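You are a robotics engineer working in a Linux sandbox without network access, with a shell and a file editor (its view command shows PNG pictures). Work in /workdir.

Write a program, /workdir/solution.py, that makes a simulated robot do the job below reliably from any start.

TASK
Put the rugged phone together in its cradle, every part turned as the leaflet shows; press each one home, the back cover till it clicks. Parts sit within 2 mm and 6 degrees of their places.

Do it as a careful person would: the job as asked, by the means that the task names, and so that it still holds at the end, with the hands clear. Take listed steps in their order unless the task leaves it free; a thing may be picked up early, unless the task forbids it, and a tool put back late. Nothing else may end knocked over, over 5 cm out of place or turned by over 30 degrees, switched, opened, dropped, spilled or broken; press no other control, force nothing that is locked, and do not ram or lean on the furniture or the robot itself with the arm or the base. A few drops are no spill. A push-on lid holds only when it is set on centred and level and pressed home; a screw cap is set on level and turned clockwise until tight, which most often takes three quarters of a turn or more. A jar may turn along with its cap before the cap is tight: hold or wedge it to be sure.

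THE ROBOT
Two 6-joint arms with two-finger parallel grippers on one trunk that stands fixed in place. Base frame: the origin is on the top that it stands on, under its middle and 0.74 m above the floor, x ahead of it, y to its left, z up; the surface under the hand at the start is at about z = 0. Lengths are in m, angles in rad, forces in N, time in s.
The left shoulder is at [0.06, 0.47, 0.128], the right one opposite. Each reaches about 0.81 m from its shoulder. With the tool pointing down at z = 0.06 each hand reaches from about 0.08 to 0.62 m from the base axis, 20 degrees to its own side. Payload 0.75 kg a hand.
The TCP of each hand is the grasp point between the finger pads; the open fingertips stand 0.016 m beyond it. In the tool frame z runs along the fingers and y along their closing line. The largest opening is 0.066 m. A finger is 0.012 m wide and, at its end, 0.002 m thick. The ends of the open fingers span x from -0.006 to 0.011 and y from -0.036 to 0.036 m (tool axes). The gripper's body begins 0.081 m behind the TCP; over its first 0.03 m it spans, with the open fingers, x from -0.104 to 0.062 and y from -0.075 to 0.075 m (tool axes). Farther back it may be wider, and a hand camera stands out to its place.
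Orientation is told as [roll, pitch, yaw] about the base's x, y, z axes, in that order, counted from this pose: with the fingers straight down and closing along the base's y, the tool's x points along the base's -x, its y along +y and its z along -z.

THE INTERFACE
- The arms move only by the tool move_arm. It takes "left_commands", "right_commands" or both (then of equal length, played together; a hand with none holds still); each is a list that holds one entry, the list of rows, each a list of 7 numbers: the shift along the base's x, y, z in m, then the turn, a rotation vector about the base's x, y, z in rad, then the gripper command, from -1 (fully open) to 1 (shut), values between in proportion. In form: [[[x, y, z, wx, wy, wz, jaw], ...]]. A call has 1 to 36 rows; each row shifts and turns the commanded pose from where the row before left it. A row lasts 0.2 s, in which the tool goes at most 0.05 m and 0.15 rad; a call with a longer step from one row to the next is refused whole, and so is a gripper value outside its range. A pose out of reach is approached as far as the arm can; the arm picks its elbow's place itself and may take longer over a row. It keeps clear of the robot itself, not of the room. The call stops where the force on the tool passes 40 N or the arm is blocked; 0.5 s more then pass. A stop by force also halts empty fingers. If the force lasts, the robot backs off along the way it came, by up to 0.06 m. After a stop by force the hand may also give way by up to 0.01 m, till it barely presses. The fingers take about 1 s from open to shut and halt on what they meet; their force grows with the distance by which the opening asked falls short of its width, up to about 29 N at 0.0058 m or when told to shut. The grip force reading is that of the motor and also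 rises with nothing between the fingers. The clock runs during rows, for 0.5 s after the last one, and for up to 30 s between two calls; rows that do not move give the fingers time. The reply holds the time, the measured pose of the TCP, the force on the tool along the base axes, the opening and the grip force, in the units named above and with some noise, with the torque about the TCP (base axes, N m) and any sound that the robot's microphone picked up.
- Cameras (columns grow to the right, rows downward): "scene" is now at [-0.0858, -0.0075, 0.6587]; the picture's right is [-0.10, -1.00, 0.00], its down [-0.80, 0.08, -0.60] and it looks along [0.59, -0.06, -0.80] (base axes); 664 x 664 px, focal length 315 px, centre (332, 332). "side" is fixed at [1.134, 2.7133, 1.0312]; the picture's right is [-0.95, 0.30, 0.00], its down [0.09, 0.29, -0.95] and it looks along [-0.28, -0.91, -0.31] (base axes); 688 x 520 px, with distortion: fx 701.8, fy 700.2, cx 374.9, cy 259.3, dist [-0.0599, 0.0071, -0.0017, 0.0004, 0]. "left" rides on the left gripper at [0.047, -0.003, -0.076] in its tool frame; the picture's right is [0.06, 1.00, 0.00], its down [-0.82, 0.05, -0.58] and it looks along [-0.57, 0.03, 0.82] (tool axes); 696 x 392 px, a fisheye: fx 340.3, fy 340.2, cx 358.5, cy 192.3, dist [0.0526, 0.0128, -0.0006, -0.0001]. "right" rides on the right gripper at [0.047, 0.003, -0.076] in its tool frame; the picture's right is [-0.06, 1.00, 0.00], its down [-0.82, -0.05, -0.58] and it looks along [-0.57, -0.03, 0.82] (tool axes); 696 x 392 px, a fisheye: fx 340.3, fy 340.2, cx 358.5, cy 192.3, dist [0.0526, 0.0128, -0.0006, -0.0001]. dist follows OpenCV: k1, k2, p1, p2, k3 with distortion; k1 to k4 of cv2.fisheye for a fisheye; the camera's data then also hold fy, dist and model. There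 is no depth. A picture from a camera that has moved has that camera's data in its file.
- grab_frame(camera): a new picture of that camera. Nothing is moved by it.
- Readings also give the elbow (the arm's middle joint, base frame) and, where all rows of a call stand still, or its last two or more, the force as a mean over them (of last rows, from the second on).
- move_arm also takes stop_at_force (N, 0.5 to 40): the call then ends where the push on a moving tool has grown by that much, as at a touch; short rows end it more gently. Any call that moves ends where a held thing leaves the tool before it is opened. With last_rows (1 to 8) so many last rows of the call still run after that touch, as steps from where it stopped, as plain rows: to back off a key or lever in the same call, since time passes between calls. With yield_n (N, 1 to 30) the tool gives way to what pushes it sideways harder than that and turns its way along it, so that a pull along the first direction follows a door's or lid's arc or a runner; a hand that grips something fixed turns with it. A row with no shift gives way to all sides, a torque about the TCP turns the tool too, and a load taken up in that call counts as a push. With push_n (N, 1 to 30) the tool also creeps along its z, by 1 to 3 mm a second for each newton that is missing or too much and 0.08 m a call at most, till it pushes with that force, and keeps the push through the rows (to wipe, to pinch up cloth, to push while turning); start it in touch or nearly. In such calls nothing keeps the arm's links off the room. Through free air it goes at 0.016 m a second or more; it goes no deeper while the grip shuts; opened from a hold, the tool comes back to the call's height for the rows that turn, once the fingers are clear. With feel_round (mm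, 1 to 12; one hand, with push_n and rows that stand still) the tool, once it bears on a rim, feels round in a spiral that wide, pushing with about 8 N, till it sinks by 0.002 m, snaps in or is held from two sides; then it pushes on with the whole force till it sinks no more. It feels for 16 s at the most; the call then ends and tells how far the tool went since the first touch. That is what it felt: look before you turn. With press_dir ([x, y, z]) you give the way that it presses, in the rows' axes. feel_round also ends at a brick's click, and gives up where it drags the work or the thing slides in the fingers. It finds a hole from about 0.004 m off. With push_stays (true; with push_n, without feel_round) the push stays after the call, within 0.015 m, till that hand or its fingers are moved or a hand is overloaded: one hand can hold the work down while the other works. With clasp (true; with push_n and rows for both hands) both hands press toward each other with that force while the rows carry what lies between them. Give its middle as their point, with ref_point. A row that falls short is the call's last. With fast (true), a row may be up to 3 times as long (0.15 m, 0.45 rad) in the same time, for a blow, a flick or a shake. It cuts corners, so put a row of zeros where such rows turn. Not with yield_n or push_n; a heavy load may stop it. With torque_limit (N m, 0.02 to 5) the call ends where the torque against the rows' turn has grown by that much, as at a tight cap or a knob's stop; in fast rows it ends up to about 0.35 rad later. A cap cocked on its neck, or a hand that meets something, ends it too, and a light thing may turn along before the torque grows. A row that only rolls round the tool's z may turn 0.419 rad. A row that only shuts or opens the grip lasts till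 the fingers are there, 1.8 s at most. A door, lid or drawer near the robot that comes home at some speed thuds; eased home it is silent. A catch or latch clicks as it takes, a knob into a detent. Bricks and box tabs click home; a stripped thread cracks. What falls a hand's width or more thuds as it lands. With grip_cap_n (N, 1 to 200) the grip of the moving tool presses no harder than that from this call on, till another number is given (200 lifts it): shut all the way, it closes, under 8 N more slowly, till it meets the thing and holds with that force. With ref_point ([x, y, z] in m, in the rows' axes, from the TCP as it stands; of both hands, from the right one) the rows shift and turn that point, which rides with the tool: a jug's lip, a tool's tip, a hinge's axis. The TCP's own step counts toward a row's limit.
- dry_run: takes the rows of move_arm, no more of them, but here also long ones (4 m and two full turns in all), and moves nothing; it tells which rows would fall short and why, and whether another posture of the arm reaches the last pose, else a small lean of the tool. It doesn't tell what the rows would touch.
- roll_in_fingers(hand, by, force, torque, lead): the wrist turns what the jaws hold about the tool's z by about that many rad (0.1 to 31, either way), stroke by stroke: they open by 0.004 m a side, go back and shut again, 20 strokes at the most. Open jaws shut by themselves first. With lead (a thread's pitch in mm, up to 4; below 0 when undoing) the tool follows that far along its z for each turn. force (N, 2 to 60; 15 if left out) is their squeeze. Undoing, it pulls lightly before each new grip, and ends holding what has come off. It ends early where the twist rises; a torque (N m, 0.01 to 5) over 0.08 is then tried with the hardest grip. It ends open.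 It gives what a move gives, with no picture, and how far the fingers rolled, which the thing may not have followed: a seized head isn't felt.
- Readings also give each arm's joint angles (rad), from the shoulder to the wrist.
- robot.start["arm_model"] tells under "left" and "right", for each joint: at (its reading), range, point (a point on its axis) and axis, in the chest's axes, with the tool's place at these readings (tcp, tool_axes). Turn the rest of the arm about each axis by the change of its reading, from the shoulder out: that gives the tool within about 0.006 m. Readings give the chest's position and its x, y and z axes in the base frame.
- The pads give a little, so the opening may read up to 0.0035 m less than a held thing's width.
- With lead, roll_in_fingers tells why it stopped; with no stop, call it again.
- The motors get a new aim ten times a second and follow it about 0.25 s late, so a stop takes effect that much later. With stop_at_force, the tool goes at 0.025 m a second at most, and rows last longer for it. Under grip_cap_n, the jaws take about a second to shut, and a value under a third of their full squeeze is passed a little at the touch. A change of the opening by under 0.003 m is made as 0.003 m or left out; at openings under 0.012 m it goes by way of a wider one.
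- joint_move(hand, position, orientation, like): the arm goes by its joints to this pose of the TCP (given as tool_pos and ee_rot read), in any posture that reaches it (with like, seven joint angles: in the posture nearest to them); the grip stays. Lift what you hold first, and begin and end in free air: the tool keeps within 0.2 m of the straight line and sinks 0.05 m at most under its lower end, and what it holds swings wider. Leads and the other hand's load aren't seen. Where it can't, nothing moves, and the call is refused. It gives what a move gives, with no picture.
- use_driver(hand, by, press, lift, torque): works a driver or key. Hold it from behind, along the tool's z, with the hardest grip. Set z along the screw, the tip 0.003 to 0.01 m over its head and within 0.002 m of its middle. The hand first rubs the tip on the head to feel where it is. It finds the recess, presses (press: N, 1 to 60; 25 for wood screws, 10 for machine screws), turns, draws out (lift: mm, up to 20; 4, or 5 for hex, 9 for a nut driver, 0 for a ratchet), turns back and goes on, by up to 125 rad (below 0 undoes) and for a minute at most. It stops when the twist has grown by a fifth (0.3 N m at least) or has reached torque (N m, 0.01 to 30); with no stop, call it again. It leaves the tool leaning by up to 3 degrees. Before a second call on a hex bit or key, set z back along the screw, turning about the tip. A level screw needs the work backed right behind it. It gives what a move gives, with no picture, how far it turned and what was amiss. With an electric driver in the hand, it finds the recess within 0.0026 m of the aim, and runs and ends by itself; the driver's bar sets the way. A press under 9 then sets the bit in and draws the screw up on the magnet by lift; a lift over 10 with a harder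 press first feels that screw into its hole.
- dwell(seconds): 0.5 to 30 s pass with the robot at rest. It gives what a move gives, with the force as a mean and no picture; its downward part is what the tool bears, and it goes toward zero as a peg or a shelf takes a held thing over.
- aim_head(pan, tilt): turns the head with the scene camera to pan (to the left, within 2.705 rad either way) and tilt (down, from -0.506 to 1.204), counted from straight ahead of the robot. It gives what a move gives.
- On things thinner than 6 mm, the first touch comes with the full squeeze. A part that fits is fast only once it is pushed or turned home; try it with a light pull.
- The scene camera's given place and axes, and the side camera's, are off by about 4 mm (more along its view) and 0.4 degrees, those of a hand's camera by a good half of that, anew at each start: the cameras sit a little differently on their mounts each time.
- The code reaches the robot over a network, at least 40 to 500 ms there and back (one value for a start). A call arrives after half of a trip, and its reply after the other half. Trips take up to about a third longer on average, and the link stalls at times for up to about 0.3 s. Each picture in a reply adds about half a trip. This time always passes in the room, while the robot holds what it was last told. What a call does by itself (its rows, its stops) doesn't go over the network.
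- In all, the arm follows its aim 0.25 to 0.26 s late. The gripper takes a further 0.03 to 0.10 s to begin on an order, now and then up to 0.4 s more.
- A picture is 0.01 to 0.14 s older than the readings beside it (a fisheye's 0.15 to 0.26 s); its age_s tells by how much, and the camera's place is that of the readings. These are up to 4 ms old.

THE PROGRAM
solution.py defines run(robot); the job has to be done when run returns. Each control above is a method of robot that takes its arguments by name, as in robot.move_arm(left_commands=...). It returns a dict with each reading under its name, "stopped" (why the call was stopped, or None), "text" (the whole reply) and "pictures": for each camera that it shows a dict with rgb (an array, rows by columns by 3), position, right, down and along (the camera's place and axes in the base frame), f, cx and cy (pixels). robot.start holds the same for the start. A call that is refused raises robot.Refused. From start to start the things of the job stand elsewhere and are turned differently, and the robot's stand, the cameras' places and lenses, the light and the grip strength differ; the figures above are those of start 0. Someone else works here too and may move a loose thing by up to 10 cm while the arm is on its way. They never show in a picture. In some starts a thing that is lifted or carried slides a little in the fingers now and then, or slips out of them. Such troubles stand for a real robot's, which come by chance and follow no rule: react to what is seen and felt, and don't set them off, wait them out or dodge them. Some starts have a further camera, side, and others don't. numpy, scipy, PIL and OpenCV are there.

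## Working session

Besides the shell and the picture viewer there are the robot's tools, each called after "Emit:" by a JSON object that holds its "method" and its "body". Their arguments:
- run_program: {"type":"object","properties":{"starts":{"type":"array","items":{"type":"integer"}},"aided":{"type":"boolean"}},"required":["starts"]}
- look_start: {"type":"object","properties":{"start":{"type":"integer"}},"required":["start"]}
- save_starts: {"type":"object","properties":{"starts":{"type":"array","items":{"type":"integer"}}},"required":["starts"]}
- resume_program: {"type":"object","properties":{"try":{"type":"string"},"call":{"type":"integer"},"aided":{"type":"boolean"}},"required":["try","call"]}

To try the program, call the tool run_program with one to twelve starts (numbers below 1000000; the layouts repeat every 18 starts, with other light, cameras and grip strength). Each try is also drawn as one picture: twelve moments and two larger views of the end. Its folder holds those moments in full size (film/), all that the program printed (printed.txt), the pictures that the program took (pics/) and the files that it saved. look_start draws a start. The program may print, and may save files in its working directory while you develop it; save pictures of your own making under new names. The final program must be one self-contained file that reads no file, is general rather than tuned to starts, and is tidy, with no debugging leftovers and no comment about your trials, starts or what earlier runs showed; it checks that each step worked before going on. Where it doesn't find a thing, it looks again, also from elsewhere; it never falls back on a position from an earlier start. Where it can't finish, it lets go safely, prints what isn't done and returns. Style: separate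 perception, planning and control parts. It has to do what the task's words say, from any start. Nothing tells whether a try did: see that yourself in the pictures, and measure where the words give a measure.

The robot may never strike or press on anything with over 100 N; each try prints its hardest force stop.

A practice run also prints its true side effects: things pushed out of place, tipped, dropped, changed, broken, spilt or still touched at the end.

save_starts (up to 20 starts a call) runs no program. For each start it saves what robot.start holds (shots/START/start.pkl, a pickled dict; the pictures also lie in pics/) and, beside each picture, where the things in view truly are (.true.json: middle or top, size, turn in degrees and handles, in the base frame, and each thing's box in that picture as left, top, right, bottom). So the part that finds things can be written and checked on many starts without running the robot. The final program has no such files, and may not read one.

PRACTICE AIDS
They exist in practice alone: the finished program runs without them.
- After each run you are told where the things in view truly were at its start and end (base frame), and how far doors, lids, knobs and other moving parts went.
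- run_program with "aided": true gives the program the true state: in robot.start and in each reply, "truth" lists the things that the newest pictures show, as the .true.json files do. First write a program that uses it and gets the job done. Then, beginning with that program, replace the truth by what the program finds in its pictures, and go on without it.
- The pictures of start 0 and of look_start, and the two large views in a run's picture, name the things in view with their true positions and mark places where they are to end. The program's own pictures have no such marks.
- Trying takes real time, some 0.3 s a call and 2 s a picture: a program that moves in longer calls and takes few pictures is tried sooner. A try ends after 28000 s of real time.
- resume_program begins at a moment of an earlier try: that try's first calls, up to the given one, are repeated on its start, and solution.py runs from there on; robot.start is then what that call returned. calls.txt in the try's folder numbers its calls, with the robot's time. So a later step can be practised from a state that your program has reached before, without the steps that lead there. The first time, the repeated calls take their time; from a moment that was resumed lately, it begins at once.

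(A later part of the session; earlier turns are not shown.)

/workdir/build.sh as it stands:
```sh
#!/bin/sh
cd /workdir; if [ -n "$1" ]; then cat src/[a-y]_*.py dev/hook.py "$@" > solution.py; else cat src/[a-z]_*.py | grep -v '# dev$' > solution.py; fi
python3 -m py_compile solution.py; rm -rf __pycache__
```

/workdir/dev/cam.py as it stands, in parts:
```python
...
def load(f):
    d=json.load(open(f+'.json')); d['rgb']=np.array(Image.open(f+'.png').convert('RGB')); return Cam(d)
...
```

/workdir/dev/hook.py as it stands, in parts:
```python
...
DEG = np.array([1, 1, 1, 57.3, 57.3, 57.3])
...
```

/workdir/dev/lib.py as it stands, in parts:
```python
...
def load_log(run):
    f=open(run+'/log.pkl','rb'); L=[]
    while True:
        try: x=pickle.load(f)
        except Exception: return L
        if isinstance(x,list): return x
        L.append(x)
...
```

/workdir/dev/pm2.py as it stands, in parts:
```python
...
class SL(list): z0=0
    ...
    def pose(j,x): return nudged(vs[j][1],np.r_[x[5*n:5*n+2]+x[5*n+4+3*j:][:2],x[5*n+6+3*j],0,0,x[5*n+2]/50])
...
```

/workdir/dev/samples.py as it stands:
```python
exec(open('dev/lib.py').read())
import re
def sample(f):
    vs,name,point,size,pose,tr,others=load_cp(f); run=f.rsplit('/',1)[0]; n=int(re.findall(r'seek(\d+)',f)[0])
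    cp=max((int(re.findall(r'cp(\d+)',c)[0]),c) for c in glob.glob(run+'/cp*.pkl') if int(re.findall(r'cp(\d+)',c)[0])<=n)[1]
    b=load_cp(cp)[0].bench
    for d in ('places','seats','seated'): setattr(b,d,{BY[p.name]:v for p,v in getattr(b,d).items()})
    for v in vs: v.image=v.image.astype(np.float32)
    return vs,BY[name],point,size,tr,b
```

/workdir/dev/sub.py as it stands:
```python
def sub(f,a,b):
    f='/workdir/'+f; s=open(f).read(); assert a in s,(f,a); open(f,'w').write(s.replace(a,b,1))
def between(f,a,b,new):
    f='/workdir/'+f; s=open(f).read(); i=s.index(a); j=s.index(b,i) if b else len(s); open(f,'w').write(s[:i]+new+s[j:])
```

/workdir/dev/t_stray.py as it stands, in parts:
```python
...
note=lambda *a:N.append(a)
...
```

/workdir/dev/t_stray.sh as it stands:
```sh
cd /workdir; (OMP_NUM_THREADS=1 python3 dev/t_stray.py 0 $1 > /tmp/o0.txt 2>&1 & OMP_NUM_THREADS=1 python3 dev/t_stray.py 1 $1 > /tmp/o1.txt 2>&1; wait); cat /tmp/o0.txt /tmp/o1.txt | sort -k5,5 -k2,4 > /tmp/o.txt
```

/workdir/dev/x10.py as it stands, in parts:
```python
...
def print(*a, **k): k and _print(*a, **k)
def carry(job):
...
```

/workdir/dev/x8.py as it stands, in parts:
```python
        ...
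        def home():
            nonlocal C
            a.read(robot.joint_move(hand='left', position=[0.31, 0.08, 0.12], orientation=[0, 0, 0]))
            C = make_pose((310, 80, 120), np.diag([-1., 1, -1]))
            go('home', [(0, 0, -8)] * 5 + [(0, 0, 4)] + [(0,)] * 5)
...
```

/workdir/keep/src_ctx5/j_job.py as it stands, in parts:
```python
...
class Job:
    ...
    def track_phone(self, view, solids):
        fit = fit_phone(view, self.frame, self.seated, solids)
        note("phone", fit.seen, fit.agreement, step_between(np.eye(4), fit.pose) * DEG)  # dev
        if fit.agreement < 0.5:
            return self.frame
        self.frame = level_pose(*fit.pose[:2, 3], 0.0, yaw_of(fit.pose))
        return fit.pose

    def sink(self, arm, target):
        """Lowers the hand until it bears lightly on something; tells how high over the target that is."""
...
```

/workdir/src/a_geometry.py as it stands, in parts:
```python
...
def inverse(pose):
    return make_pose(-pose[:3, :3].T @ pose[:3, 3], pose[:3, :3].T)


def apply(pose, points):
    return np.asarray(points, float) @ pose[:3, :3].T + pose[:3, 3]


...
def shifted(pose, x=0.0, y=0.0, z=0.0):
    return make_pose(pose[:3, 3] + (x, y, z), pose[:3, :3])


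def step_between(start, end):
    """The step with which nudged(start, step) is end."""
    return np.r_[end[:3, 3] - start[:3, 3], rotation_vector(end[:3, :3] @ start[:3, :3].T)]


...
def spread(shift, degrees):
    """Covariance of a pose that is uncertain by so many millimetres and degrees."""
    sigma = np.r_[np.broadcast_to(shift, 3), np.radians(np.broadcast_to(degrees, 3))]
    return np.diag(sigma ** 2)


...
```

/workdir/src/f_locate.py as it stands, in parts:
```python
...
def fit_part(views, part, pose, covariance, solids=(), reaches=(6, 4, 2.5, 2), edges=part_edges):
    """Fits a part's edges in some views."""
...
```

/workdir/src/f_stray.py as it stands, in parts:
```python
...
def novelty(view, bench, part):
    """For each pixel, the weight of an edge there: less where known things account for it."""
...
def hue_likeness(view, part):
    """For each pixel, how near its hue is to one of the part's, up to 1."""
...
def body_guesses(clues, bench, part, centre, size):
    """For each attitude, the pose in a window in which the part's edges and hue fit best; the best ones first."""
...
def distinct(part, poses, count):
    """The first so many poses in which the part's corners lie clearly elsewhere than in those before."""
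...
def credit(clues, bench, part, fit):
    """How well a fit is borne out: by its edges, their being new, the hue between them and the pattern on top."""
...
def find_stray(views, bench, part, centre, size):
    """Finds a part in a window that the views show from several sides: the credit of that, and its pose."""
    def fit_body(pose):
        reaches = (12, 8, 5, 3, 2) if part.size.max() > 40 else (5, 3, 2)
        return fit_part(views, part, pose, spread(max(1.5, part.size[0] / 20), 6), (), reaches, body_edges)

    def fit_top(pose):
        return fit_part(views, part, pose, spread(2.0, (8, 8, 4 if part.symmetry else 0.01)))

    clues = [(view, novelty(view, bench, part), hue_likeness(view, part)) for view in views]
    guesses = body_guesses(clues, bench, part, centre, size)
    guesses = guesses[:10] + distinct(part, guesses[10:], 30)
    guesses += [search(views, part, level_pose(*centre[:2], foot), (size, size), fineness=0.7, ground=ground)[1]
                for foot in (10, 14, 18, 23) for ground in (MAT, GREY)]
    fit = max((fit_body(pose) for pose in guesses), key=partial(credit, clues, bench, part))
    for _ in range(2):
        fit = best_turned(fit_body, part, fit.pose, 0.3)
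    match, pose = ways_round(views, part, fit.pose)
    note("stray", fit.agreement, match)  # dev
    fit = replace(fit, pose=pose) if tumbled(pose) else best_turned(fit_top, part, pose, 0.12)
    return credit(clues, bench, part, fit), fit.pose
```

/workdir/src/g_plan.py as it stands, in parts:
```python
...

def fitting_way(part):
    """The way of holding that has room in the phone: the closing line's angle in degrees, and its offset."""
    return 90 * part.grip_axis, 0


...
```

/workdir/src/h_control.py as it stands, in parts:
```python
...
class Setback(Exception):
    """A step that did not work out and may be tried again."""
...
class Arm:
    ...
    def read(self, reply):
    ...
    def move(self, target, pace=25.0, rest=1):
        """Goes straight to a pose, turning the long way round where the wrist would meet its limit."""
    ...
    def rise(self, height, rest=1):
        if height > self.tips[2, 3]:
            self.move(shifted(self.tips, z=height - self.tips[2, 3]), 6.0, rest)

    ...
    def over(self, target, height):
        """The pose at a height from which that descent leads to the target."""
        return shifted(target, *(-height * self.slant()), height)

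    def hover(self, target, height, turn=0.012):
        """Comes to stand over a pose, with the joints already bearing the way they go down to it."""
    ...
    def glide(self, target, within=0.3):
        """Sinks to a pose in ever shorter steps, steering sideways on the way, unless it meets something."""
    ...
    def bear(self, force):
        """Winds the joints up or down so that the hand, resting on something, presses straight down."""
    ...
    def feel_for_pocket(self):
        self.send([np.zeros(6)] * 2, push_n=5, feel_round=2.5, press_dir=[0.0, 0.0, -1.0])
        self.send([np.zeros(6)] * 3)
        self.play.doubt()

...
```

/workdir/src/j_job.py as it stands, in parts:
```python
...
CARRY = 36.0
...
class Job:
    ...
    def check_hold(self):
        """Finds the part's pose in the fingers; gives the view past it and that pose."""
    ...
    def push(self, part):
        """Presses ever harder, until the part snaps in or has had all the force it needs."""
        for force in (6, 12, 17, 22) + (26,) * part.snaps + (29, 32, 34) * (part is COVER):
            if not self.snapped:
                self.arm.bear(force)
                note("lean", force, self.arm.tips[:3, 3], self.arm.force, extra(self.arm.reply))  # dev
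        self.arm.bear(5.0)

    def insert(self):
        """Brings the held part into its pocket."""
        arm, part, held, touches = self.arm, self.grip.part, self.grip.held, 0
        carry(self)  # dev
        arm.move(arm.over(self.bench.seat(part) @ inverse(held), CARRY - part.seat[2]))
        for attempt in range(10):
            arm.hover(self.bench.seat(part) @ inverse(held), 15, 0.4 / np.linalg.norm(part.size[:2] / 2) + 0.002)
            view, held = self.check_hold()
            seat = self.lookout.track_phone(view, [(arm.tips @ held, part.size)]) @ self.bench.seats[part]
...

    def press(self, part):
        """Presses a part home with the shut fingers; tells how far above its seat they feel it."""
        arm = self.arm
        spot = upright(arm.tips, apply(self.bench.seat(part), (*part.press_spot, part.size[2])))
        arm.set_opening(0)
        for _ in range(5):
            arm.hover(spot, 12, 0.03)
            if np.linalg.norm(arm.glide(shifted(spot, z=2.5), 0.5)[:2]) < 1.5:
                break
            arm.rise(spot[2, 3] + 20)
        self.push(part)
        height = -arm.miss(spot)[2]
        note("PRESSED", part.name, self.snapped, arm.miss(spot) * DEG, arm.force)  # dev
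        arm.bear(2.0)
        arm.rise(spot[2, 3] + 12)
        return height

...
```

```bash
cd /workdir && sed -n '/^108 SEEK/,/^241 SEEK/p' runs/028_start33/notes.txt | grep -v 'hover\|CHECKP' | cut -c1-170
```

```text
108 SEEK main board 3 1.56 [-64.83  20.53  17.38] 2.56 (array([-0.17, -0.53, -1.38,  0.19]), 'tilt', 2)
108 pick main board left [ 0.  0. -1.] (90, 0) 10.0
111 look left seen 108 1.00 [ 0.1  -0.1  -0.17 -0.05 -0.   -0.02]
111 likeness 0.82
111 located 467.75 0.92 [-64.8   20.71  17.6 ] 1.96 (array([-0.2 , -0.71, -1.6 ,  0.06]), 'tilt', 2)
111 mark main board 0.58 0.05
118 look left seen 104 0.98 [-0.23 -0.   -0.04  0.03 -0.02  0.04]
118 located 953.5 0.84 [-64.68  20.58  17.5 ] 1.91 (array([-0.32, -0.58, -1.5 ,  0.11]), 'tilt', 2)
118 mark main board 0.58 0.04
118 gate [ 1.2   0.66 -0.23  0.48  0.15 -0.  ]
124 glide [ 0.18  0.55  0.47  0.48  0.17 -0.21] [0.19 0.7  1.4 ]
125 rested [ 1.34  0.68  0.87  0.61 -0.   -0.21] [-1.48 -1.23 -0.1 ]
134 look left seen 104 0.99 [-0.15 -0.04 -0.07 -0.01  0.05  0.02]
134 located 953.5 0.85 [-64.63  20.66  17.46] 1.94 (array([-0.37, -0.66, -1.46,  0.08]), 'tilt', 2)
134 mark main board 0.58 0.04
134 gate [ 0.69  0.3  -0.03 -0.16  0.25  0.17]
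138 glide [ 0.43  0.2   0.67 -0.03  0.03  0.19] [-0.3   0.19  0.8 ]
139 rested [-0.1  -0.11  0.67 -0.09  0.15  0.13] [0.98 1.02 0.7 ]
140 grip 54.7 56 [ 0.21 -0.38  0.53 -0.31  0.02  0.26] [0.4  0.22 0.53]
142 look left seen 92 0.99 [-0.12  0.06  0.01 -0.02  0.02 -0.02]
142 slid 1.1 1.09 [-0.03  0.03  0.38  0.12 -1.48 -0.13]
142 hold 412.75 0.82 [-0.03  0.03  1.08] [ 0.16  0.03  0.03  0.11 -1.04 -0.14] 54.7
143 set down [-95.  85.  10.]
155 laid [ 0.07  0.34 -0.01 -0.02  0.02 -0.39] [-1.56 -1.93  6.3 ]
158 pick main board left [ 0.  0. -1.] (0, 0) 14
160 look left seen 19 1.00 [ 0.22 -0.18  0.09  0.   -0.02 -0.03]
160 likeness 0.86
160 located 487.3 0.87 [-95.29  84.57   9.98] 2.09 (array([ 0.29,  0.43,  0.02, -0.09]), 'tilt', 0)
160 mark main board 0.67 0.11
168 look left seen 26 1.00 [-0.06  0.18  0.08  0.01 -0.01  0.02]
168 located 974.6 0.82 [-95.32  84.57   9.78] 2.02 (array([ 0.32,  0.43,  0.22, -0.02]), 'tilt', 0)
168 mark main board 0.67 0.13
168 gate [ 0.01 -0.45 -1.24 -0.12  0.19 -0.26]
172 glide [ 0.77  0.55 -0.05 -0.11  0.21 -0.34] [0.89 0.62 1.5 ]
173 rested [ 0.9   0.87  0.65 -0.04  0.1  -0.34] [0.89 0.72 0.2 ]
174 grip 27.7 29 [ 0.81  2.23  0.77  0.18  0.11 -0.4 ] [0.14 0.5  0.15]
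176 look left seen 39 1.00 [ 0.06  0.04  0.16  0.02 -0.03 -0.  ]
176 slid 1.08 1.09 [ 0.44  0.04  0.41  0.06 -1.16 -0.17]
176 hold 432.3 0.78 [-1.55  0.06  0.85] [ 0.65  0.06  0.02  0.06 -0.76 -0.15] 27.7
179 look left seen 53 1.00 [-0.12  0.13 -0.02 -0.    0.03  0.  ]
179 slid 1.03 1.06 [ 0.53  0.06  0.38  0.07 -0.64 -0.12]
179 hold 432.3 0.73 [-1.48  0.07  0.85] [ 0.72  0.07  0.02  0.06 -0.33 -0.1 ] 27.7
179 phone 54.2 0.99 [ 0.12  0.01  0.03 -0.   -0.    0.1 ]
183 glide [ 0.94  0.72 -3.55 -0.61 -0.14  0.29] [-1.01  0.58  0.8 ]
189 look left seen 51 1.00 [-0.19 -0.02  0.02 -0.02  0.03  0.01]
189 slid 1.06 1.07 [ 0.51  0.06  0.39  0.06 -0.78 -0.15]
189 hold 432.3 0.76 [-1.5   0.07  0.85] [ 0.7   0.07  0.02  0.05 -0.47 -0.11] 27.7
189 phone 68.0 0.97 [ 0.24  0.16 -0.01 -0.    0.    0.05]
195 glide [-0.33  0.28 -3.34 -0.07 -0.1   0.37] [0.59 0.41 0.2 ]
198 DEPTH main board 0.85 1.94 [-0.    0.12] 5.6
201 FELT main board 0.85 1.97 [ 8.65 -9.67] [ 1.21 -0.96  5.47]
207 look left seen 55 1.00 [ 0.02  0.02 -0.12 -0.01  0.01  0.  ]
207 slid 1.07 1.08 [ 0.7   0.09 -0.11 -0.02 -1.94 -0.18]
207 hold 432.3 0.78 [-1.55  0.09  0.82] [ 0.65  0.09 -0.01 -0.03 -1.95 -0.19] 27.7
207 phone 55.0 0.99 [-0.35  0.45  0.06 -0.   -0.   -0.12]
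211 glide [ 1.38  0.59 -3.39 -1.43 -0.06 -0.1 ] [ 0.13 -1.5   0.8 ]
216 look left seen 56 1.00 [-0.05 -0.04  0.11  0.   -0.    0.01]
216 slid 1.06 1.08 [ 0.54  0.06  0.1   0.04 -2.81 -0.26]
216 hold 432.3 0.77 [-1.57  0.07  0.84] [ 0.62  0.07  0.01  0.03 -2.38 -0.27] 27.7
216 phone 53.3 0.96 [-0.37  0.48 -0.03 -0.    0.01 -0.14]
221 glide [ 0.51  0.5  -3.07 -0.39 -0.41  0.  ] [-0.69 -0.61  0.1 ]
224 DEPTH main board 0.84 1.86 [0.18 0.01] 6.9
227 FELT main board 0.84 1.9 [ 5.35 -8.8 ] [ 0.16 -1.31  4.45]
232 look left seen 73 1.00 [ 0.03 -0.06 -0.03 -0.02  0.    0.01]
232 phone 83.4 0.94 [-0.33  0.27  0.06  0.01  0.   -0.33]
232 SEATED main board 487.3 0.15 [-0.11 -0.09  0.6  -0.35  0.5  -1.26] (array([-6.67,  8.47,  2.94, -0.67]), 'tilt', 0)
232 SETBACK main board it does not lie in its pocket
237 look left seen 131 0.95 [ 0.03  0.03 -0.36  0.01  0.02 -0.02]
239 look left seen 94 1.00 [-0.09  0.06 -0.06 -0.    0.03 -0.01]
241 look left seen 80 1.00 [-0.01 -0.08  0.11 -0.01  0.03  0.  ]
241 stray 0.83 0.61
241 SEEK main board 3 1.62 [-51.77   9.27  16.68] 0.73 (array([-0.23, -0.27,  0.32,  0.11]), 'tilt', 0)
```

```bash
cd /workdir && grep -h 'DEPTH main board' runs/02[0-8]*/notes.txt | awk '{print $5,$6}' | sort -n | tr '\n' ';'; echo; echo; grep -h 'DEPTH charging' runs/02[0-8]*/notes.txt | awk '{print $5,$6}' | sort -n | tr '\n' ';'; echo; echo;  grep 'FELT' runs/02[0-8]*/notes.txt | sed 's/runs.//; s/.notes.txt//' | cut -c1-110
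```

```text
0.84 1.86;0.85 1.94;0.92 1.51;0.92 1.89;0.99 1.46;1.08 1.3;1.26 1.22;1.32 1.06;1.34 0.78;1.34 1.23;1.36 1.65;1.46 1.1;1.5 1.13;1.52 1.13;1.53 0.94;1.58 1.06;1.6 0.65;1.6 1.17;1.66 0.86;1.71 1.0;1.72 0.92;1.74 0.72;1.85 0.65;1.9 0.47;1.9 1.63;2.01 0.99;2.02 0.19;2.05 0.57;2.29 0.58;2.34 -0.04;3.14 -0.08;

-0.58 3.15;-0.45 2.94;-0.27 2.98;-0.06 2.61;0.18 2.22;0.4 2.06;0.68 1.89;1.12 1.13;1.12 1.48;1.16 1.14;1.16 1.46;1.21 1.58;1.21 1.7;1.24 0.89;1.24 1.18;1.26 0.61;1.26 0.88;1.38 0.52;1.47 0.77;1.47 1.23;1.47 1.34;1.47 1.43;1.51 0.98;1.51 1.54;1.54 0.76;1.54 0.83;1.56 0.07;1.56 2.75;1.58 0.49;1.58 1.05;1.59 0.65;1.59 0.68;1.62 0.49;1.62 0.89;1.7 0.97;1.71 0.42;1.84 0.53;2.0 0.51;2.0 0.65;2.12 0.23;2.12 0.34;2.21 0.82;2.21 1.01;2.36 0.65;2.36 0.88;2.61 1.16;

020_start5:887 FELT battery 0.86 1.66 [ 0.95 -0.49] [0.96 0.81 3.97]
020_start6:765 FELT charging board 0.68 1.93 [ 0.81 -0.75] [-0.63 -0.02  3.15]
020_start6:781 FELT charging board 0.4 2.18 [ 0.29 -0.05] [-0.82 -1.78  3.51]
020_start6:797 FELT charging board 0.18 2.38 [-0.36  0.92] [-1.9   0.26  2.69]
020_start6:811 FELT charging board -0.06 2.64 [ 0.18 -0.21] [-1.74 -0.61  3.72]
020_start6:826 FELT charging board -0.27 2.87 [0.4  0.18] [-0.7  -1.17  4.3 ]
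020_start6:840 FELT charging board -0.45 3.09 [-0.65  0.38] [-1.01 -0.87  1.98]
020_start6:856 FELT charging board -0.58 3.27 [-0.63  0.49] [-3.72  0.04  3.57]
021_start10:601 FELT charging board 1.58 0.96 [ 0.68 -0.52] [-0.91  0.1   4.25]
021_start10:803 FELT battery 4.49 0.09 [ 2.67 -0.06] [-0.34 -1.35  3.09]
021_start12:573 FELT charging board 1.47 1.63 [ 1.21 -0.72] [ 2.33 -1.55  1.78]
021_start7:539 FELT charging board 1.26 0.83 [1.53 0.17] [ 1.62 -1.02  3.56]
021_start8:552 FELT charging board 1.12 1.57 [ 0.4  -0.81] [ 3.24 -1.23  1.83]
021_start9:245 FELT shield can 2.31 2.53 [-0.83 -0.19] [-1.68 -2.06  5.16]
021_start9:334 FELT main camera 4.48 2.32 [-0.26  0.1 ] [-1.01 -1.1   5.95]
021_start9:569 FELT charging board 1.51 1.26 [ 1.62 -0.28] [ 1.53 -0.87  5.15]
021_start9:715 FELT loudspeaker 4.02 2.1 [-2.72  1.32] [0.43 1.83 2.75]
021_start9:733 FELT loudspeaker 4.01 1.84 [-1.2   0.31] [ 1.19 -1.81  4.55]
023_start11:576 FELT charging board 1.56 0.61 [0.73 2.08] [4.58 2.65 5.95]
023_start16:598 FELT charging board 2.12 0.49 [ 1.46 -0.68] [ 1.38 -0.75  4.85]
023_start17:602 FELT charging board 1.54 1.17 [ 0.97 -0.96] [-1.61 -0.26  3.88]
023_start18:222 FELT card reader 1.14 1.21 [-0.05 -0.97] [-0.93 -2.12  4.98]
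023_start18:659 FELT charging board 1.47 1.49 [ 0.65 -0.19] [-0.67 -0.57  2.69]
023_start18:727 FELT coin motor 5.29 -0.03 [ 0.1  -0.77] [ 1.98 -1.91  2.09]
023_start19:587 FELT charging board 1.62 0.69 [-0.2  -1.11] [ 2.43 -2.18  0.23]
026_start22:1308 FELT charging board 2.21 0.99 [ 1.41 -0.79] [-0.03  0.09  3.74]
026_start23:168 FELT main board 0.92 2.14 [-1.39 -0.16] [-3.04 -1.47  4.49]
026_start23:187 FELT main board 0.92 1.67 [-0.87 -0.37] [-1.98 -1.39  5.82]
026_start23:1470 FELT charging board 1.24 1.11 [ 0.52 -0.31] [ 1.02 -0.07  4.62]
026_start23:2082 FELT back cover 12.19 1.83 [ 0.18 -8.56] [ 1.32 -0.78  1.43]
026_start23:2202 FELT back cover 12.72 1.73 [-0.18  0.84] [-2.06  0.12  0.35]
026_start23:2233 FELT back cover 12.7 0.93 [-0.68  0.16] [-2.52 -1.22  3.43]
026_start23:2326 FELT back cover 12.36 1.17 [0.1  0.16] [-2.12 -2.25  4.03]
026_start23:2353 FELT back cover 13.04 0.98 [0.01 0.62] [1.18 3.07 2.39]
026_start24:430 FELT card reader 1.44 2.27 [-0.97 -1.02] [-1.82  0.26  3.09]
026_start24:474 FELT card reader 1.32 0.53 [-0.21 -1.43] [0.7  0.07 5.85]
026_start24:1936 FELT back cover 12.62 4.27 [2.02 1.06] [ 0.94 -3.4   2.15]
026_start24:1960 FELT back cover 12.85 4.11 [-1.83  0.57] [-2.89 -1.82  4.15]
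026_start24:1982 FELT back cover 12.62 5.41 [ 2.46 -0.54] [ 0.15 -1.71  4.68]
026_start24:2187 FELT back cover 12.99 5.02 [ 1.78 -1.95] [ 2.29 -0.46  4.05]
026_start25:1283 FELT charging board 1.21 1.96 [ 0.18 -0.36] [-0.68 -0.87  0.9 ]
027_start28:564 FELT charging board 1.16 1.25 [ 0.91 -0.62] [ 2.75 -1.55  2.99]
027_start29:198 FELT storage module 1.56 0.18 [-1.25 -1.02] [-1.49 -0.64  5.18]
027_start29:619 FELT charging board 1.7 0.9 [ 1.09 -0.88] [ 0.03 -1.14  6.82]
027_start29:922 FELT back cover 13.19 -0.22 [0.49 0.22] [ 1.71 -0.73  5.08]
028_start30:1211 FELT charging board 1.59 0.47 [ 0.3  -0.91] [-0.93  0.47  1.99]
028_start30:1732 FELT back cover 13.52 0.95 [1.03 1.  ] [ 5.91  3.5  -0.45]
028_start30:1774 FELT back cover 13.51 -1.34 [-0.93 -2.02] [ 0.51 -2.22  1.79]
028_start32:578 FELT shield can 1.8 0.21 [-0.98 -1.03] [-1.83 -1.76  6.1 ]
028_start32:1212 FELT charging board 2.36 1.0 [ 0.87 -1.3 ] [ 1.58 -4.76  1.46]
028_start33:201 FELT main board 0.85 1.97 [ 8.65 -9.67] [ 1.21 -0.96  5.47]
028_start33:227 FELT main board 0.84 1.9 [ 5.35 -8.8 ] [ 0.16 -1.31  4.45]
028_start33:1239 FELT charging board 2.0 0.7 [ 1.21 -0.74] [ 0.83 -1.53  0.91]
028_start33:1581 FELT battery 3.17 0.74 [-0.16 -0.97] [-2.83 -4.12  3.49]
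```

```bash
cd /workdir && cat > /tmp/s.py <<'E'
exec(open('dev/lib.py').read())
L=load_log('runs/028_start33')
for n in (198,199,200,201,225,226,227):
    name,kw,rep=L[n-1]; print(n,{k:v for k,v in kw.items() if 'commands' not in k},np.array(rep['left_tool_pos'])*1000,rep['left_force'],rep['time'],[l for l in rep['text'].split('\n') if not l.startswith(('left_','right_','time','chest','head ','left joints','right joints','truth'))][:3])
E
python3 /tmp/s.py | cut -c1-600
```

```text
198 {} [312.6  67.2  34.3] [-1.4, 1.7, 5.6] 383.2 []
199 {'push_n': 5, 'feel_round': 2.5, 'press_dir': [0.0, 0.0, -1.0]} [322.5  75.4  34.4] [-2.9, 0.8, 2.4] 396.2 ['the left tool went since the first touch: [0.0097, 0.0083, 0.0002]']
200 {} [322.5  75.6  34.4] [-3.9, 2.2, 2.4] 397.5 []
201 {} [322.5  75.7  34.3] [-0.6, -0.5, 6.2] 399.3 []
225 {'push_n': 5, 'feel_round': 2.5, 'press_dir': [0.0, 0.0, -1.0]} [322.2  72.7  34.4] [-1.2, 0.3, 2.9] 441.4 ['the left tool went since the first touch: [0.009, 0.0052, 0.0]']
226 {} [322.3  72.8  34.4] [-2.7, 2.0, 3.6] 442.6 []
227 {} [322.3  72.9  34.3] [-0.4, -0.3, 3.9] 444.5 []
```

```bash
cat /tmp/bash_jobs.1000/c4f6522e2c0c/stdout | cut -c1-140
```

```text
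119
220
BAD 028 32 1282 coin_moto 130 90 7s a0.67 1.30 d1.4 t144 y0 0.3
BAD 028 32 1289 coin_moto 40 90 3s a0.59 1.22 d1.1 t153 y0 0.3
BAD 028 32 1345 coin_moto 130 90 7s a0.52 1.18 d1.9 t155 y0 0.3
BAD 028 32 1352 coin_moto 40 90 3s a0.63 1.27 d1.3 t155 y0 0.3
BAD 028 32 1408 coin_moto 130 90 7s a0.70 0.00 d2.0 t52 y0 0.3935724
BAD 028 30 0187 storage_m 40 0 4s a0.89 1.83 d0.4 t5 y-0 0.8237519
BAD 028 32 1408 coin_moto 130 90 7s a0.70 0.00 d2.0 t52 y0 0.3935724
BAD 028 32 1345 coin_moto 130 90 7s a0.52 1.18 d1.9 t155 y0 0.3
BAD 028 32 1289 coin_moto 40 90 3s a0.59 1.22 d1.1 t153 y0 0.3
BAD 028 32 1352 coin_moto 40 90 3s a0.63 1.27 d1.3 t155 y0 0.3
BAD 028 32 1282 coin_moto 130 90 7s a0.67 1.30 d1.4 t144 y0 0.3
OK  028 30 0280 card_read 130 170 10s a0.81 1.31 d0.3 t169 y0 0.3
OK  028 30 0287 card_read 40 170 3s a0.81 1.35 d0.2 t175 y0 0.3
OK  026 23 0620 main_came 130 90 7s a0.73 1.36 d0.3 t93 y0 0.3281338
OK  028 33 0658 wide_came 40 90 3s a0.72 1.38 d1.3 t89 y0 0.43888035
OK  028 31 0487 card_read 130 90 10s a0.76 1.39 d0.8 t92 y0 0.3
OK  028 31 0395 card_read 130 90 10s a0.83 1.46 d0.2 t91 y0 0.3
OK  028 31 0479 card_read 130 90 11s a0.83 1.46 d0.6 t91 y0 0.3
BAD 026 23 1170 earphone_ 40 180 3s a0.79 1.30 d63.8 t90 y0 0.3
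BAD 026 24 1523 coin_moto 130 180 6s a0.59 1.27 d90.4 t75 y0 0.3
BAD 026 24 0601 shield_ca 40 32 4s a0.54 1.23 d329.2 t102 y-89 0.3
BAD 026 24 1476 coin_moto 130 180 6s a0.54 1.22 d90.5 t116 y0 0.3
BAD 026 23 1225 earphone_ 40 180 3s a0.75 1.21 d34.1 t171 y0 0.3
BAD 026 24 0594 shield_ca 130 32 11s a0.52 1.21 d315.1 t108 y89 0.3
BAD 026 23 0836 earpiece 40 90 3s a0.80 1.15 d18.8 t173 y0 0.3
BAD 028 32 1313 coin_moto 130 90 6s a0.64 1.11 d10.0 t73 y0 0.3
BAD 028 32 1337 coin_moto 130 90 6s a0.58 1.11 d325.6 t165 y0 0.3
BAD 026 22 0719 main_came 130 54 7s a0.53 1.10 d214.2 t107 y0 0.3
```

```bash
cd /workdir && cat > /tmp/s.py <<'E'
exec(open('dev/samples.py').read())
for f in ('runs/028_start32/seek1282.pkl','runs/028_start32/seek1289.pkl','runs/028_start32/seek1345.pkl'):
    vs,part,point,size,tr,b=sample(f)
    clues = [(view, novelty(view, b, part), hue_likeness(view, part)) for view in vs]
    fb=lambda pose: fit_part(vs, part, pose, spread(max(1.5, part.size[0] / 20), 6), (), (5,3,2), body_edges)
    g=body_guesses(clues,b,part,point,size); g=distinct(part,g,200); print(len(g))
    for k,p in enumerate(g):
        if k<3 or (abs(p[2,2])<0.3 and abs(p[0,2])>0.9):
            fit=fb(p); print(k,apply(p,part.middle),p[:3,2],'%.2f %.2f'%(fit.agreement,credit(clues,b,part,fit)),apply(fit.pose,part.middle),fit.pose[:3,2])
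E
python3 /tmp/s.py
```

```text
167
0 [53.07 11.62 21.15] [ 0.07 -0.25  0.97] 0.48 1.14 [53.48 11.67 21.28] [ 0.03 -0.28  0.96]
1 [53.07 11.62 18.75] [-0.07 -0.25  0.97] 0.42 1.08 [53.45 11.83 20.34] [-0.07 -0.27  0.96]
2 [51.87 11.62 19.95] [-0.21 -0.16  0.97] 0.45 1.10 [51.53 12.14 18.56] [-0.17 -0.19  0.97]
24 [49.47 11.62 21.15] [-0.96 -0.13  0.26] 0.54 1.17 [49.15 11.26 20.86] [-0.95 -0.11  0.29]
28 [53.07 11.62 21.15] [ 0.96 -0.13  0.26] 0.53 1.19 [52.97 11.92 19.62] [ 0.94 -0.06  0.33]
30 [50.67 11.62 21.15] [ 1. -0.  0.] 0.49 1.22 [50.83 11.48 20.13] [ 1.    0.03 -0.02]
62 [60.27 10.42 21.15] [ 0.97 -0.    0.26] 0.56 1.18 [60.3  10.61 21.63] [ 0.95 -0.03  0.31]
79 [92.67 -0.38 16.35] [0.96 0.13 0.26] 0.34 0.79 [91.92 -0.89 15.96] [0.97 0.05 0.23]
112 [53.07 11.62 29.55] [-0.93  0.25  0.26] 0.34 1.00 [53.01 11.59 29.51] [-0.95  0.17  0.25]
116 [60.27 11.62 22.35] [0.93 0.25 0.26] 0.42 1.03 [60.31 11.36 21.44] [0.94 0.21 0.27]
126 [50.67 10.42 19.95] [ 0.97 -0.26  0.  ] 0.50 1.21 [50.87 11.27 19.5 ] [ 0.99 -0.15 -0.06]
127 [50.67 12.82 19.95] [0.97 0.26 0.  ] 0.59 1.29 [50.82 11.69 19.75] [ 0.99  0.13 -0.01]
137 [59.07  8.02 29.55] [ 0.92 -0.38  0.  ] 0.35 0.88 [59.31  7.86 30.17] [ 0.95 -0.3  -0.02]
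144 [93.87  0.82 16.35] [0.92 0.38 0.  ] 0.31 0.84 [94.07  0.37 15.65] [ 0.92  0.38 -0.08]
154
0 [53.09 11.45 21.15] [0. 0. 1.] 0.50 1.16 [53.1  11.51 21.59] [ 0.05 -0.08  1.  ]
1 [53.09 11.45 21.15] [ 0.07 -0.25  0.97] 0.51 1.18 [53.14 11.66 21.72] [ 0.01 -0.17  0.99]
2 [50.69 11.45 22.35] [-0.25 -0.07  0.97] 0.46 1.10 [50.68 11.31 21.72] [-0.27 -0.1   0.96]
37 [49.49 11.45 21.15] [-0.96 -0.13  0.26] 0.62 1.28 [49.34 11.34 21.44] [-0.96 -0.08  0.27]
50 [53.09 11.45 21.15] [0.96 0.13 0.26] 0.57 1.23 [53.12 11.43 21.51] [0.95 0.02 0.33]
55 [50.69 12.65 21.15] [ 1. -0.  0.] 0.61 1.40 [50.94 11.46 21.26] [ 1.    0.03 -0.01]
67 [53.09 11.45 21.15] [ 0.93 -0.25  0.26] 0.41 1.07 [53.11 11.48 20.52] [ 0.95 -0.2   0.25]
80 [49.49 10.25 21.15] [-0.93  0.25  0.26] 0.39 1.04 [49.06 10.73 21.43] [-0.93  0.15  0.32]
84 [50.69 10.25 19.95] [ 0.97 -0.26  0.  ] 0.51 1.18 [50.54 10.99 19.59] [ 0.97 -0.23 -0.04]
93 [43.49 11.45 19.95] [0.97 0.26 0.  ] 0.36 0.87 [44.03 10.9  20.85] [0.98 0.2  0.06]
135 [53.09 10.25 27.15] [0.92 0.38 0.  ] 0.35 0.95 [53.09  9.75 27.75] [ 0.96  0.29 -0.02]
169
0 [53.07 11.62 19.95] [ 0.   -0.26  0.97] 0.58 1.24 [53.63 11.59 20.7 ] [ 0.03 -0.29  0.96]
1 [54.27 11.62 17.55] [0. 0. 1.] 0.51 1.18 [54.22 11.34 17.81] [ 0.02 -0.05  1.  ]
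2 [53.07 10.42 21.15] [0. 0. 1.] 0.38 1.03 [53.25 10.31 22.25] [-0.   -0.04  1.  ]
30 [49.47 10.42 21.15] [-0.96 -0.13  0.26] 0.52 1.17 [49.14 10.83 20.91] [-0.93 -0.16  0.33]
31 [53.07 11.62 21.15] [ 0.96 -0.13  0.26] 0.52 1.18 [52.98 11.57 20.47] [ 0.96 -0.04  0.29]
36 [50.67 11.62 21.15] [ 1. -0.  0.] 0.59 1.35 [50.95 11.33 20.56] [1.   0.07 0.01]
57 [60.27 10.42 21.15] [ 0.97 -0.    0.26] 0.47 1.09 [60.29 11.06 20.99] [ 0.96 -0.05  0.26]
60 [49.47 11.62 21.15] [-0.96  0.13  0.26] 0.46 1.14 [49.58 11.45 21.28] [-0.97 -0.    0.25]
64 [48.27 11.62 22.35] [-0.93 -0.25  0.26] 0.63 1.29 [49.1  11.31 21.39] [-0.94 -0.17  0.3 ]
76 [92.67  6.82 16.35] [0.96 0.13 0.26] 0.26 0.71 [91.9   7.05 14.93] [0.95 0.14 0.28]
115 [92.67  4.42 16.35] [0.93 0.25 0.26] 0.31 0.78 [92.46  4.02 15.58] [0.91 0.3  0.27]
116 [93.87  4.42 17.55] [0.97 0.26 0.  ] 0.25 0.78 [93.88  4.33 17.75] [ 0.95  0.3  -0.01]
125 [53.07 11.62 29.55] [-0.93  0.25  0.26] 0.30 0.96 [53.03 11.65 29.76] [-0.94  0.23  0.26]
130 [59.07  9.22 19.95] [ 0.92 -0.38  0.  ] 0.45 1.08 [59.15  8.51 19.84] [ 0.9  -0.42  0.08]
```

```bash
cd /workdir && python3 - <<'E'
import sys; sys.path.insert(0,'dev')
from sub import *
sub('src/f_stray.py','distinct(part, guesses[10:], 30)','distinct(part, guesses[10:], 60)')
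between('src/j_job.py','    def insert(self):','    def press(self','''    def touch_down(self, target, held, feel):
        """Lowers the held part onto its seat, feeling for the pocket if need be; tells how far it stands proud."""
        arm, part = self.arm, self.grip.part
        allowance = max(0.0, 1.4 - finger_height(held))
        proud = arm.sink(target) - allowance
        note("DEPTH", part.name, held[2, 3], proud + allowance, arm.miss(target)[:2], arm.force[2])  # dev
        if not self.snapped and (feel or proud > 1.8):
            arm.feel_for_pocket()
            arm.bear(3.0)
            miss = arm.miss(target)
            note("FELT", part.name, held[2, 3], -miss[2], miss[:2], arm.force)  # dev
            if np.linalg.norm(miss[:2]) > 3.5:
                return np.inf
            proud = -miss[2] - allowance
        if part.snaps and not self.snapped:
            self.push(part)
            note("HELDPRESS", part.name, self.snapped, arm.miss(target) * DEG, arm.force)  # dev
        return proud

    def insert(self):
        """Brings the held part into its pocket."""
        arm, part, held, touches = self.arm, self.grip.part, self.grip.held, 0
        carry(self)  # dev
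        arm.move(arm.over(self.bench.seat(part) @ inverse(held), CARRY - part.seat[2]))
        for attempt in range(10):
            arm.hover(self.bench.seat(part) @ inverse(held), 15, 0.4 / np.linalg.norm(part.size[:2] / 2) + 0.002)
            view, held = self.check_hold()
            seat = self.lookout.track_phone(view, [(arm.tips @ held, part.size)]) @ self.bench.seats[part]
            target = seat @ inverse(held)
            arm.glide(shifted(target, z=3.3))
            miss = step_between(arm.tips @ held, seat)
            note("glide", miss * DEG, arm.force)  # dev
            if np.linalg.norm(miss[:2]) < 0.6 + 0.1 * attempt and miss[2] > -4.0 - 0.3 * attempt:
                proud = self.touch_down(target, held, feel=touches > 0)
                touches += 1
                if self.snapped or proud < 1.5 + 0.3 * touches and (touches > 1 or not part.snaps):
                    return
                arm.bear(2.0)
            arm.rise(target[2, 3] + 23)
        raise Setback("it did not go into its pocket")

''')
sub('src/g_plan.py','def fitting_way(','''def finger_height(held):
    """How high over a held part's foot the fingers end. Low ones come to rest on the fences before it is home."""
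    return apply(inverse(held), [(5, 0, 0), (-5, 0, 0)])[:, 2].min()


def fitting_way(''')
import json
json.dump([f for f in json.load(open('dev/seeks_all.json')) if '028_start32/seek12' in f or '028_start32/seek13' in f or '028_start32/seek14' in f]+json.load(open('dev/seeks_neg2.json')),open('dev/seeks_x.json','w'))
E
sh dev/t_stray.sh dev/seeks_x.json; sort -k10,10nr /tmp/o.txt | head -24
```

```text
OK  028 32 1488 loudspeak 130 90 10s a0.85 1.52 d0.5 t88 y0 0.3
OK  028 32 1289 coin_moto 40 90 3s a0.70 1.49 d1.1 t93 y0 0.7240848
OK  028 32 1495 loudspeak 40 90 5s a0.81 1.46 d0.6 t89 y0 0.2674336
OK  028 32 1352 coin_moto 40 90 3s a0.64 1.39 d1.2 t86 y0 0.608425
OK  028 32 1408 coin_moto 130 90 7s a0.67 1.33 d1.6 t85 y0 0.35597175
BAD 028 32 1345 coin_moto 130 90 7s a0.65 1.31 d1.9 t105 y0 0.3
BAD 026 23 1170 earphone_ 40 180 4s a0.79 1.30 d63.8 t90 y0 0.3
BAD 028 32 1282 coin_moto 130 90 7s a0.67 1.30 d1.4 t144 y0 0.3
BAD 026 24 1523 coin_moto 130 180 8s a0.59 1.27 d90.4 t75 y0 0.3
BAD 026 24 1476 coin_moto 130 180 7s a0.57 1.25 d94.0 t74 y0 0.3
BAD 026 24 0601 shield_ca 40 32 5s a0.54 1.23 d329.2 t102 y-89 0.3
BAD 026 23 1225 earphone_ 40 180 4s a0.75 1.21 d34.1 t171 y0 0.3
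BAD 026 24 0594 shield_ca 130 32 13s a0.52 1.21 d315.1 t108 y89 0.3
BAD 026 23 0836 earpiece 40 90 4s a0.80 1.15 d18.8 t173 y0 0.3
BAD 028 32 1313 coin_moto 130 90 8s a0.64 1.11 d10.0 t73 y0 0.3
BAD 028 32 1337 coin_moto 130 90 8s a0.58 1.11 d325.6 t165 y0 0.3
BAD 026 22 0719 main_came 130 54 8s a0.53 1.10 d214.2 t107 y0 0.3
BAD 026 23 0935 earpiece 40 90 4s a0.78 1.10 d229.1 t104 y0 0.3
BAD 028 32 1400 coin_moto 130 90 7s a0.49 1.10 d336.5 t84 y0 0.3
BAD 028 32 1432 coin_moto 130 90 8s a0.57 1.09 d325.7 t167 y0 0.3
BAD 028 32 1456 coin_moto 130 90 7s a0.67 1.09 d366.6 t66 y0 0.3
BAD 026 23 0969 earpiece 130 90 10s a0.73 1.08 d230.6 t133 y0 0.3
BAD 026 24 1483 coin_moto 40 180 4s a0.45 1.07 d93.5 t164 y0 0.3
BAD 028 32 1376 coin_moto 130 90 8s a0.45 1.05 d324.9 t102 y0 0.3
```

```bash
cd /workdir && ./build.sh && wc solution.py && awk 'length>120 {print FILENAME":"FNR": "length": "$0}' solution.py; python3 -m pyflakes solution.py 2>&1 | head; python3 - <<'E'
import re,collections,ast
s=open('/workdir/solution.py').read(); t=ast.parse(s)
names=[n.name for n in ast.walk(t) if isinstance(n,(ast.FunctionDef,ast.ClassDef))]+[x.id for n in t.body if isinstance(n,ast.Assign) for tt in n.targets for x in ast.walk(tt) if isinstance(x,ast.Name)]
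names+=[a.asname or a.name for n in t.body if isinstance(n,(ast.Import,ast.ImportFrom)) for a in n.names]
print([n for n in set(names) if len(re.findall(r'\b'+n+r'\b',s))<2])
for n in ast.walk(t):
    if isinstance(n,ast.FunctionDef):
        st={x.id for x in ast.walk(n) if isinstance(x,ast.Name) and isinstance(x.ctx,ast.Store)}|{a.arg for a in n.args.args}
        ld={x.id for x in ast.walk(n) if isinstance(x,ast.Name) and isinstance(x.ctx,ast.Load)}
        if st-ld-{'_','self'}: print(n.name,st-ld)
E
```

```text
 1928 10902 90493 solution.py
solution.py:280: 127:     Part("earphone socket", (box(14, 12, 7.4, (220, 200, 85)), *(patch(1.5, 12, 7.6, (190, 192, 170), x) for x in (-4, 0, 4))),
solution.py:642: 127:             likeness += cv2.matchTemplate(layer, model, cv2.TM_CCORR) / (cv2.matchTemplate(energy, mask, cv2.TM_CCORR) + shown)
solution.py:709: 122:         tool, axes, points = self.chain.forward(joints + (self.values[:18].reshape(3, 6) * self.harmonics(joints)).sum(0))
solution.py:823: 122:             shown, drawn = (np.log(image[seen] + 12) + 1.5 * hue(image[seen]) for image in (view.sample(pixels), colours))
solution.py:904: 122:         self.seats[part] = level_pose(*part.seat, yaw_of(pose) - wrapped(yaw_of(pose), 2 * np.pi / max(1, part.symmetry)))
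solution.py:933: 126:         fences = [(self.frame @ level_pose(*part.seat), (*part.size[:2] + 2, 2.0)) for part in PARTS if part.seat[2] == FLOOR]
solution.py:1006: 128:     groups = [(unit(end - start), np.vstack([side * spaced(start, end) + level for side in (1, -1) for level in (half, -half)]))
solution.py:1008: 123:     return groups if part.body.round else groups + [(UP, np.vstack([spaced(point - half, point + half) for point in rim]))]
solution.py:1021: 123:     margin, shape = int(np.linalg.norm(part.size) / 2 / cell) + 2, np.array([size / cell, size / cell, 16 / cell], int) + 1
solution.py:1171: 123:     """hold is the fingertips' pose in the part's frame, width the part's between them, depth their reach below its top."""
solution.py:1260: 122:         plans.append((sum(min(cost, 100) for cost, _ in sides), arm, [pose for cost, pose in sides if np.isfinite(cost)]))
solution.py:1442: 127:         way = np.array([np.clip(ways[0, :2] @ sideways, *sorted(down * np.array(self.cone()))), ways[1, :2] @ sideways, -down])
solution.py:1613: 125:                 score, pose = find_stray(views, self.bench, part, point, size) if len(views) > 1 else (0.0, make_pose(point))
solution.py:1632: 121:         as_it_lies, turned_round = (pattern_match(views, part, turned(part, fit.pose, UP * turn)) for turn in (0, np.pi))
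solution.py:1793: 128:         if grasp is None or grasp.cramped or self.failures[grasp.way] > 1 or tilt_of(pose) > 0.03 or pose[2, 3] > RISER_TOP + 1:
python3.13: No module named pyflakes
['map_coordinates', '__getitem__']
find_stray {'_', 'match'}
```

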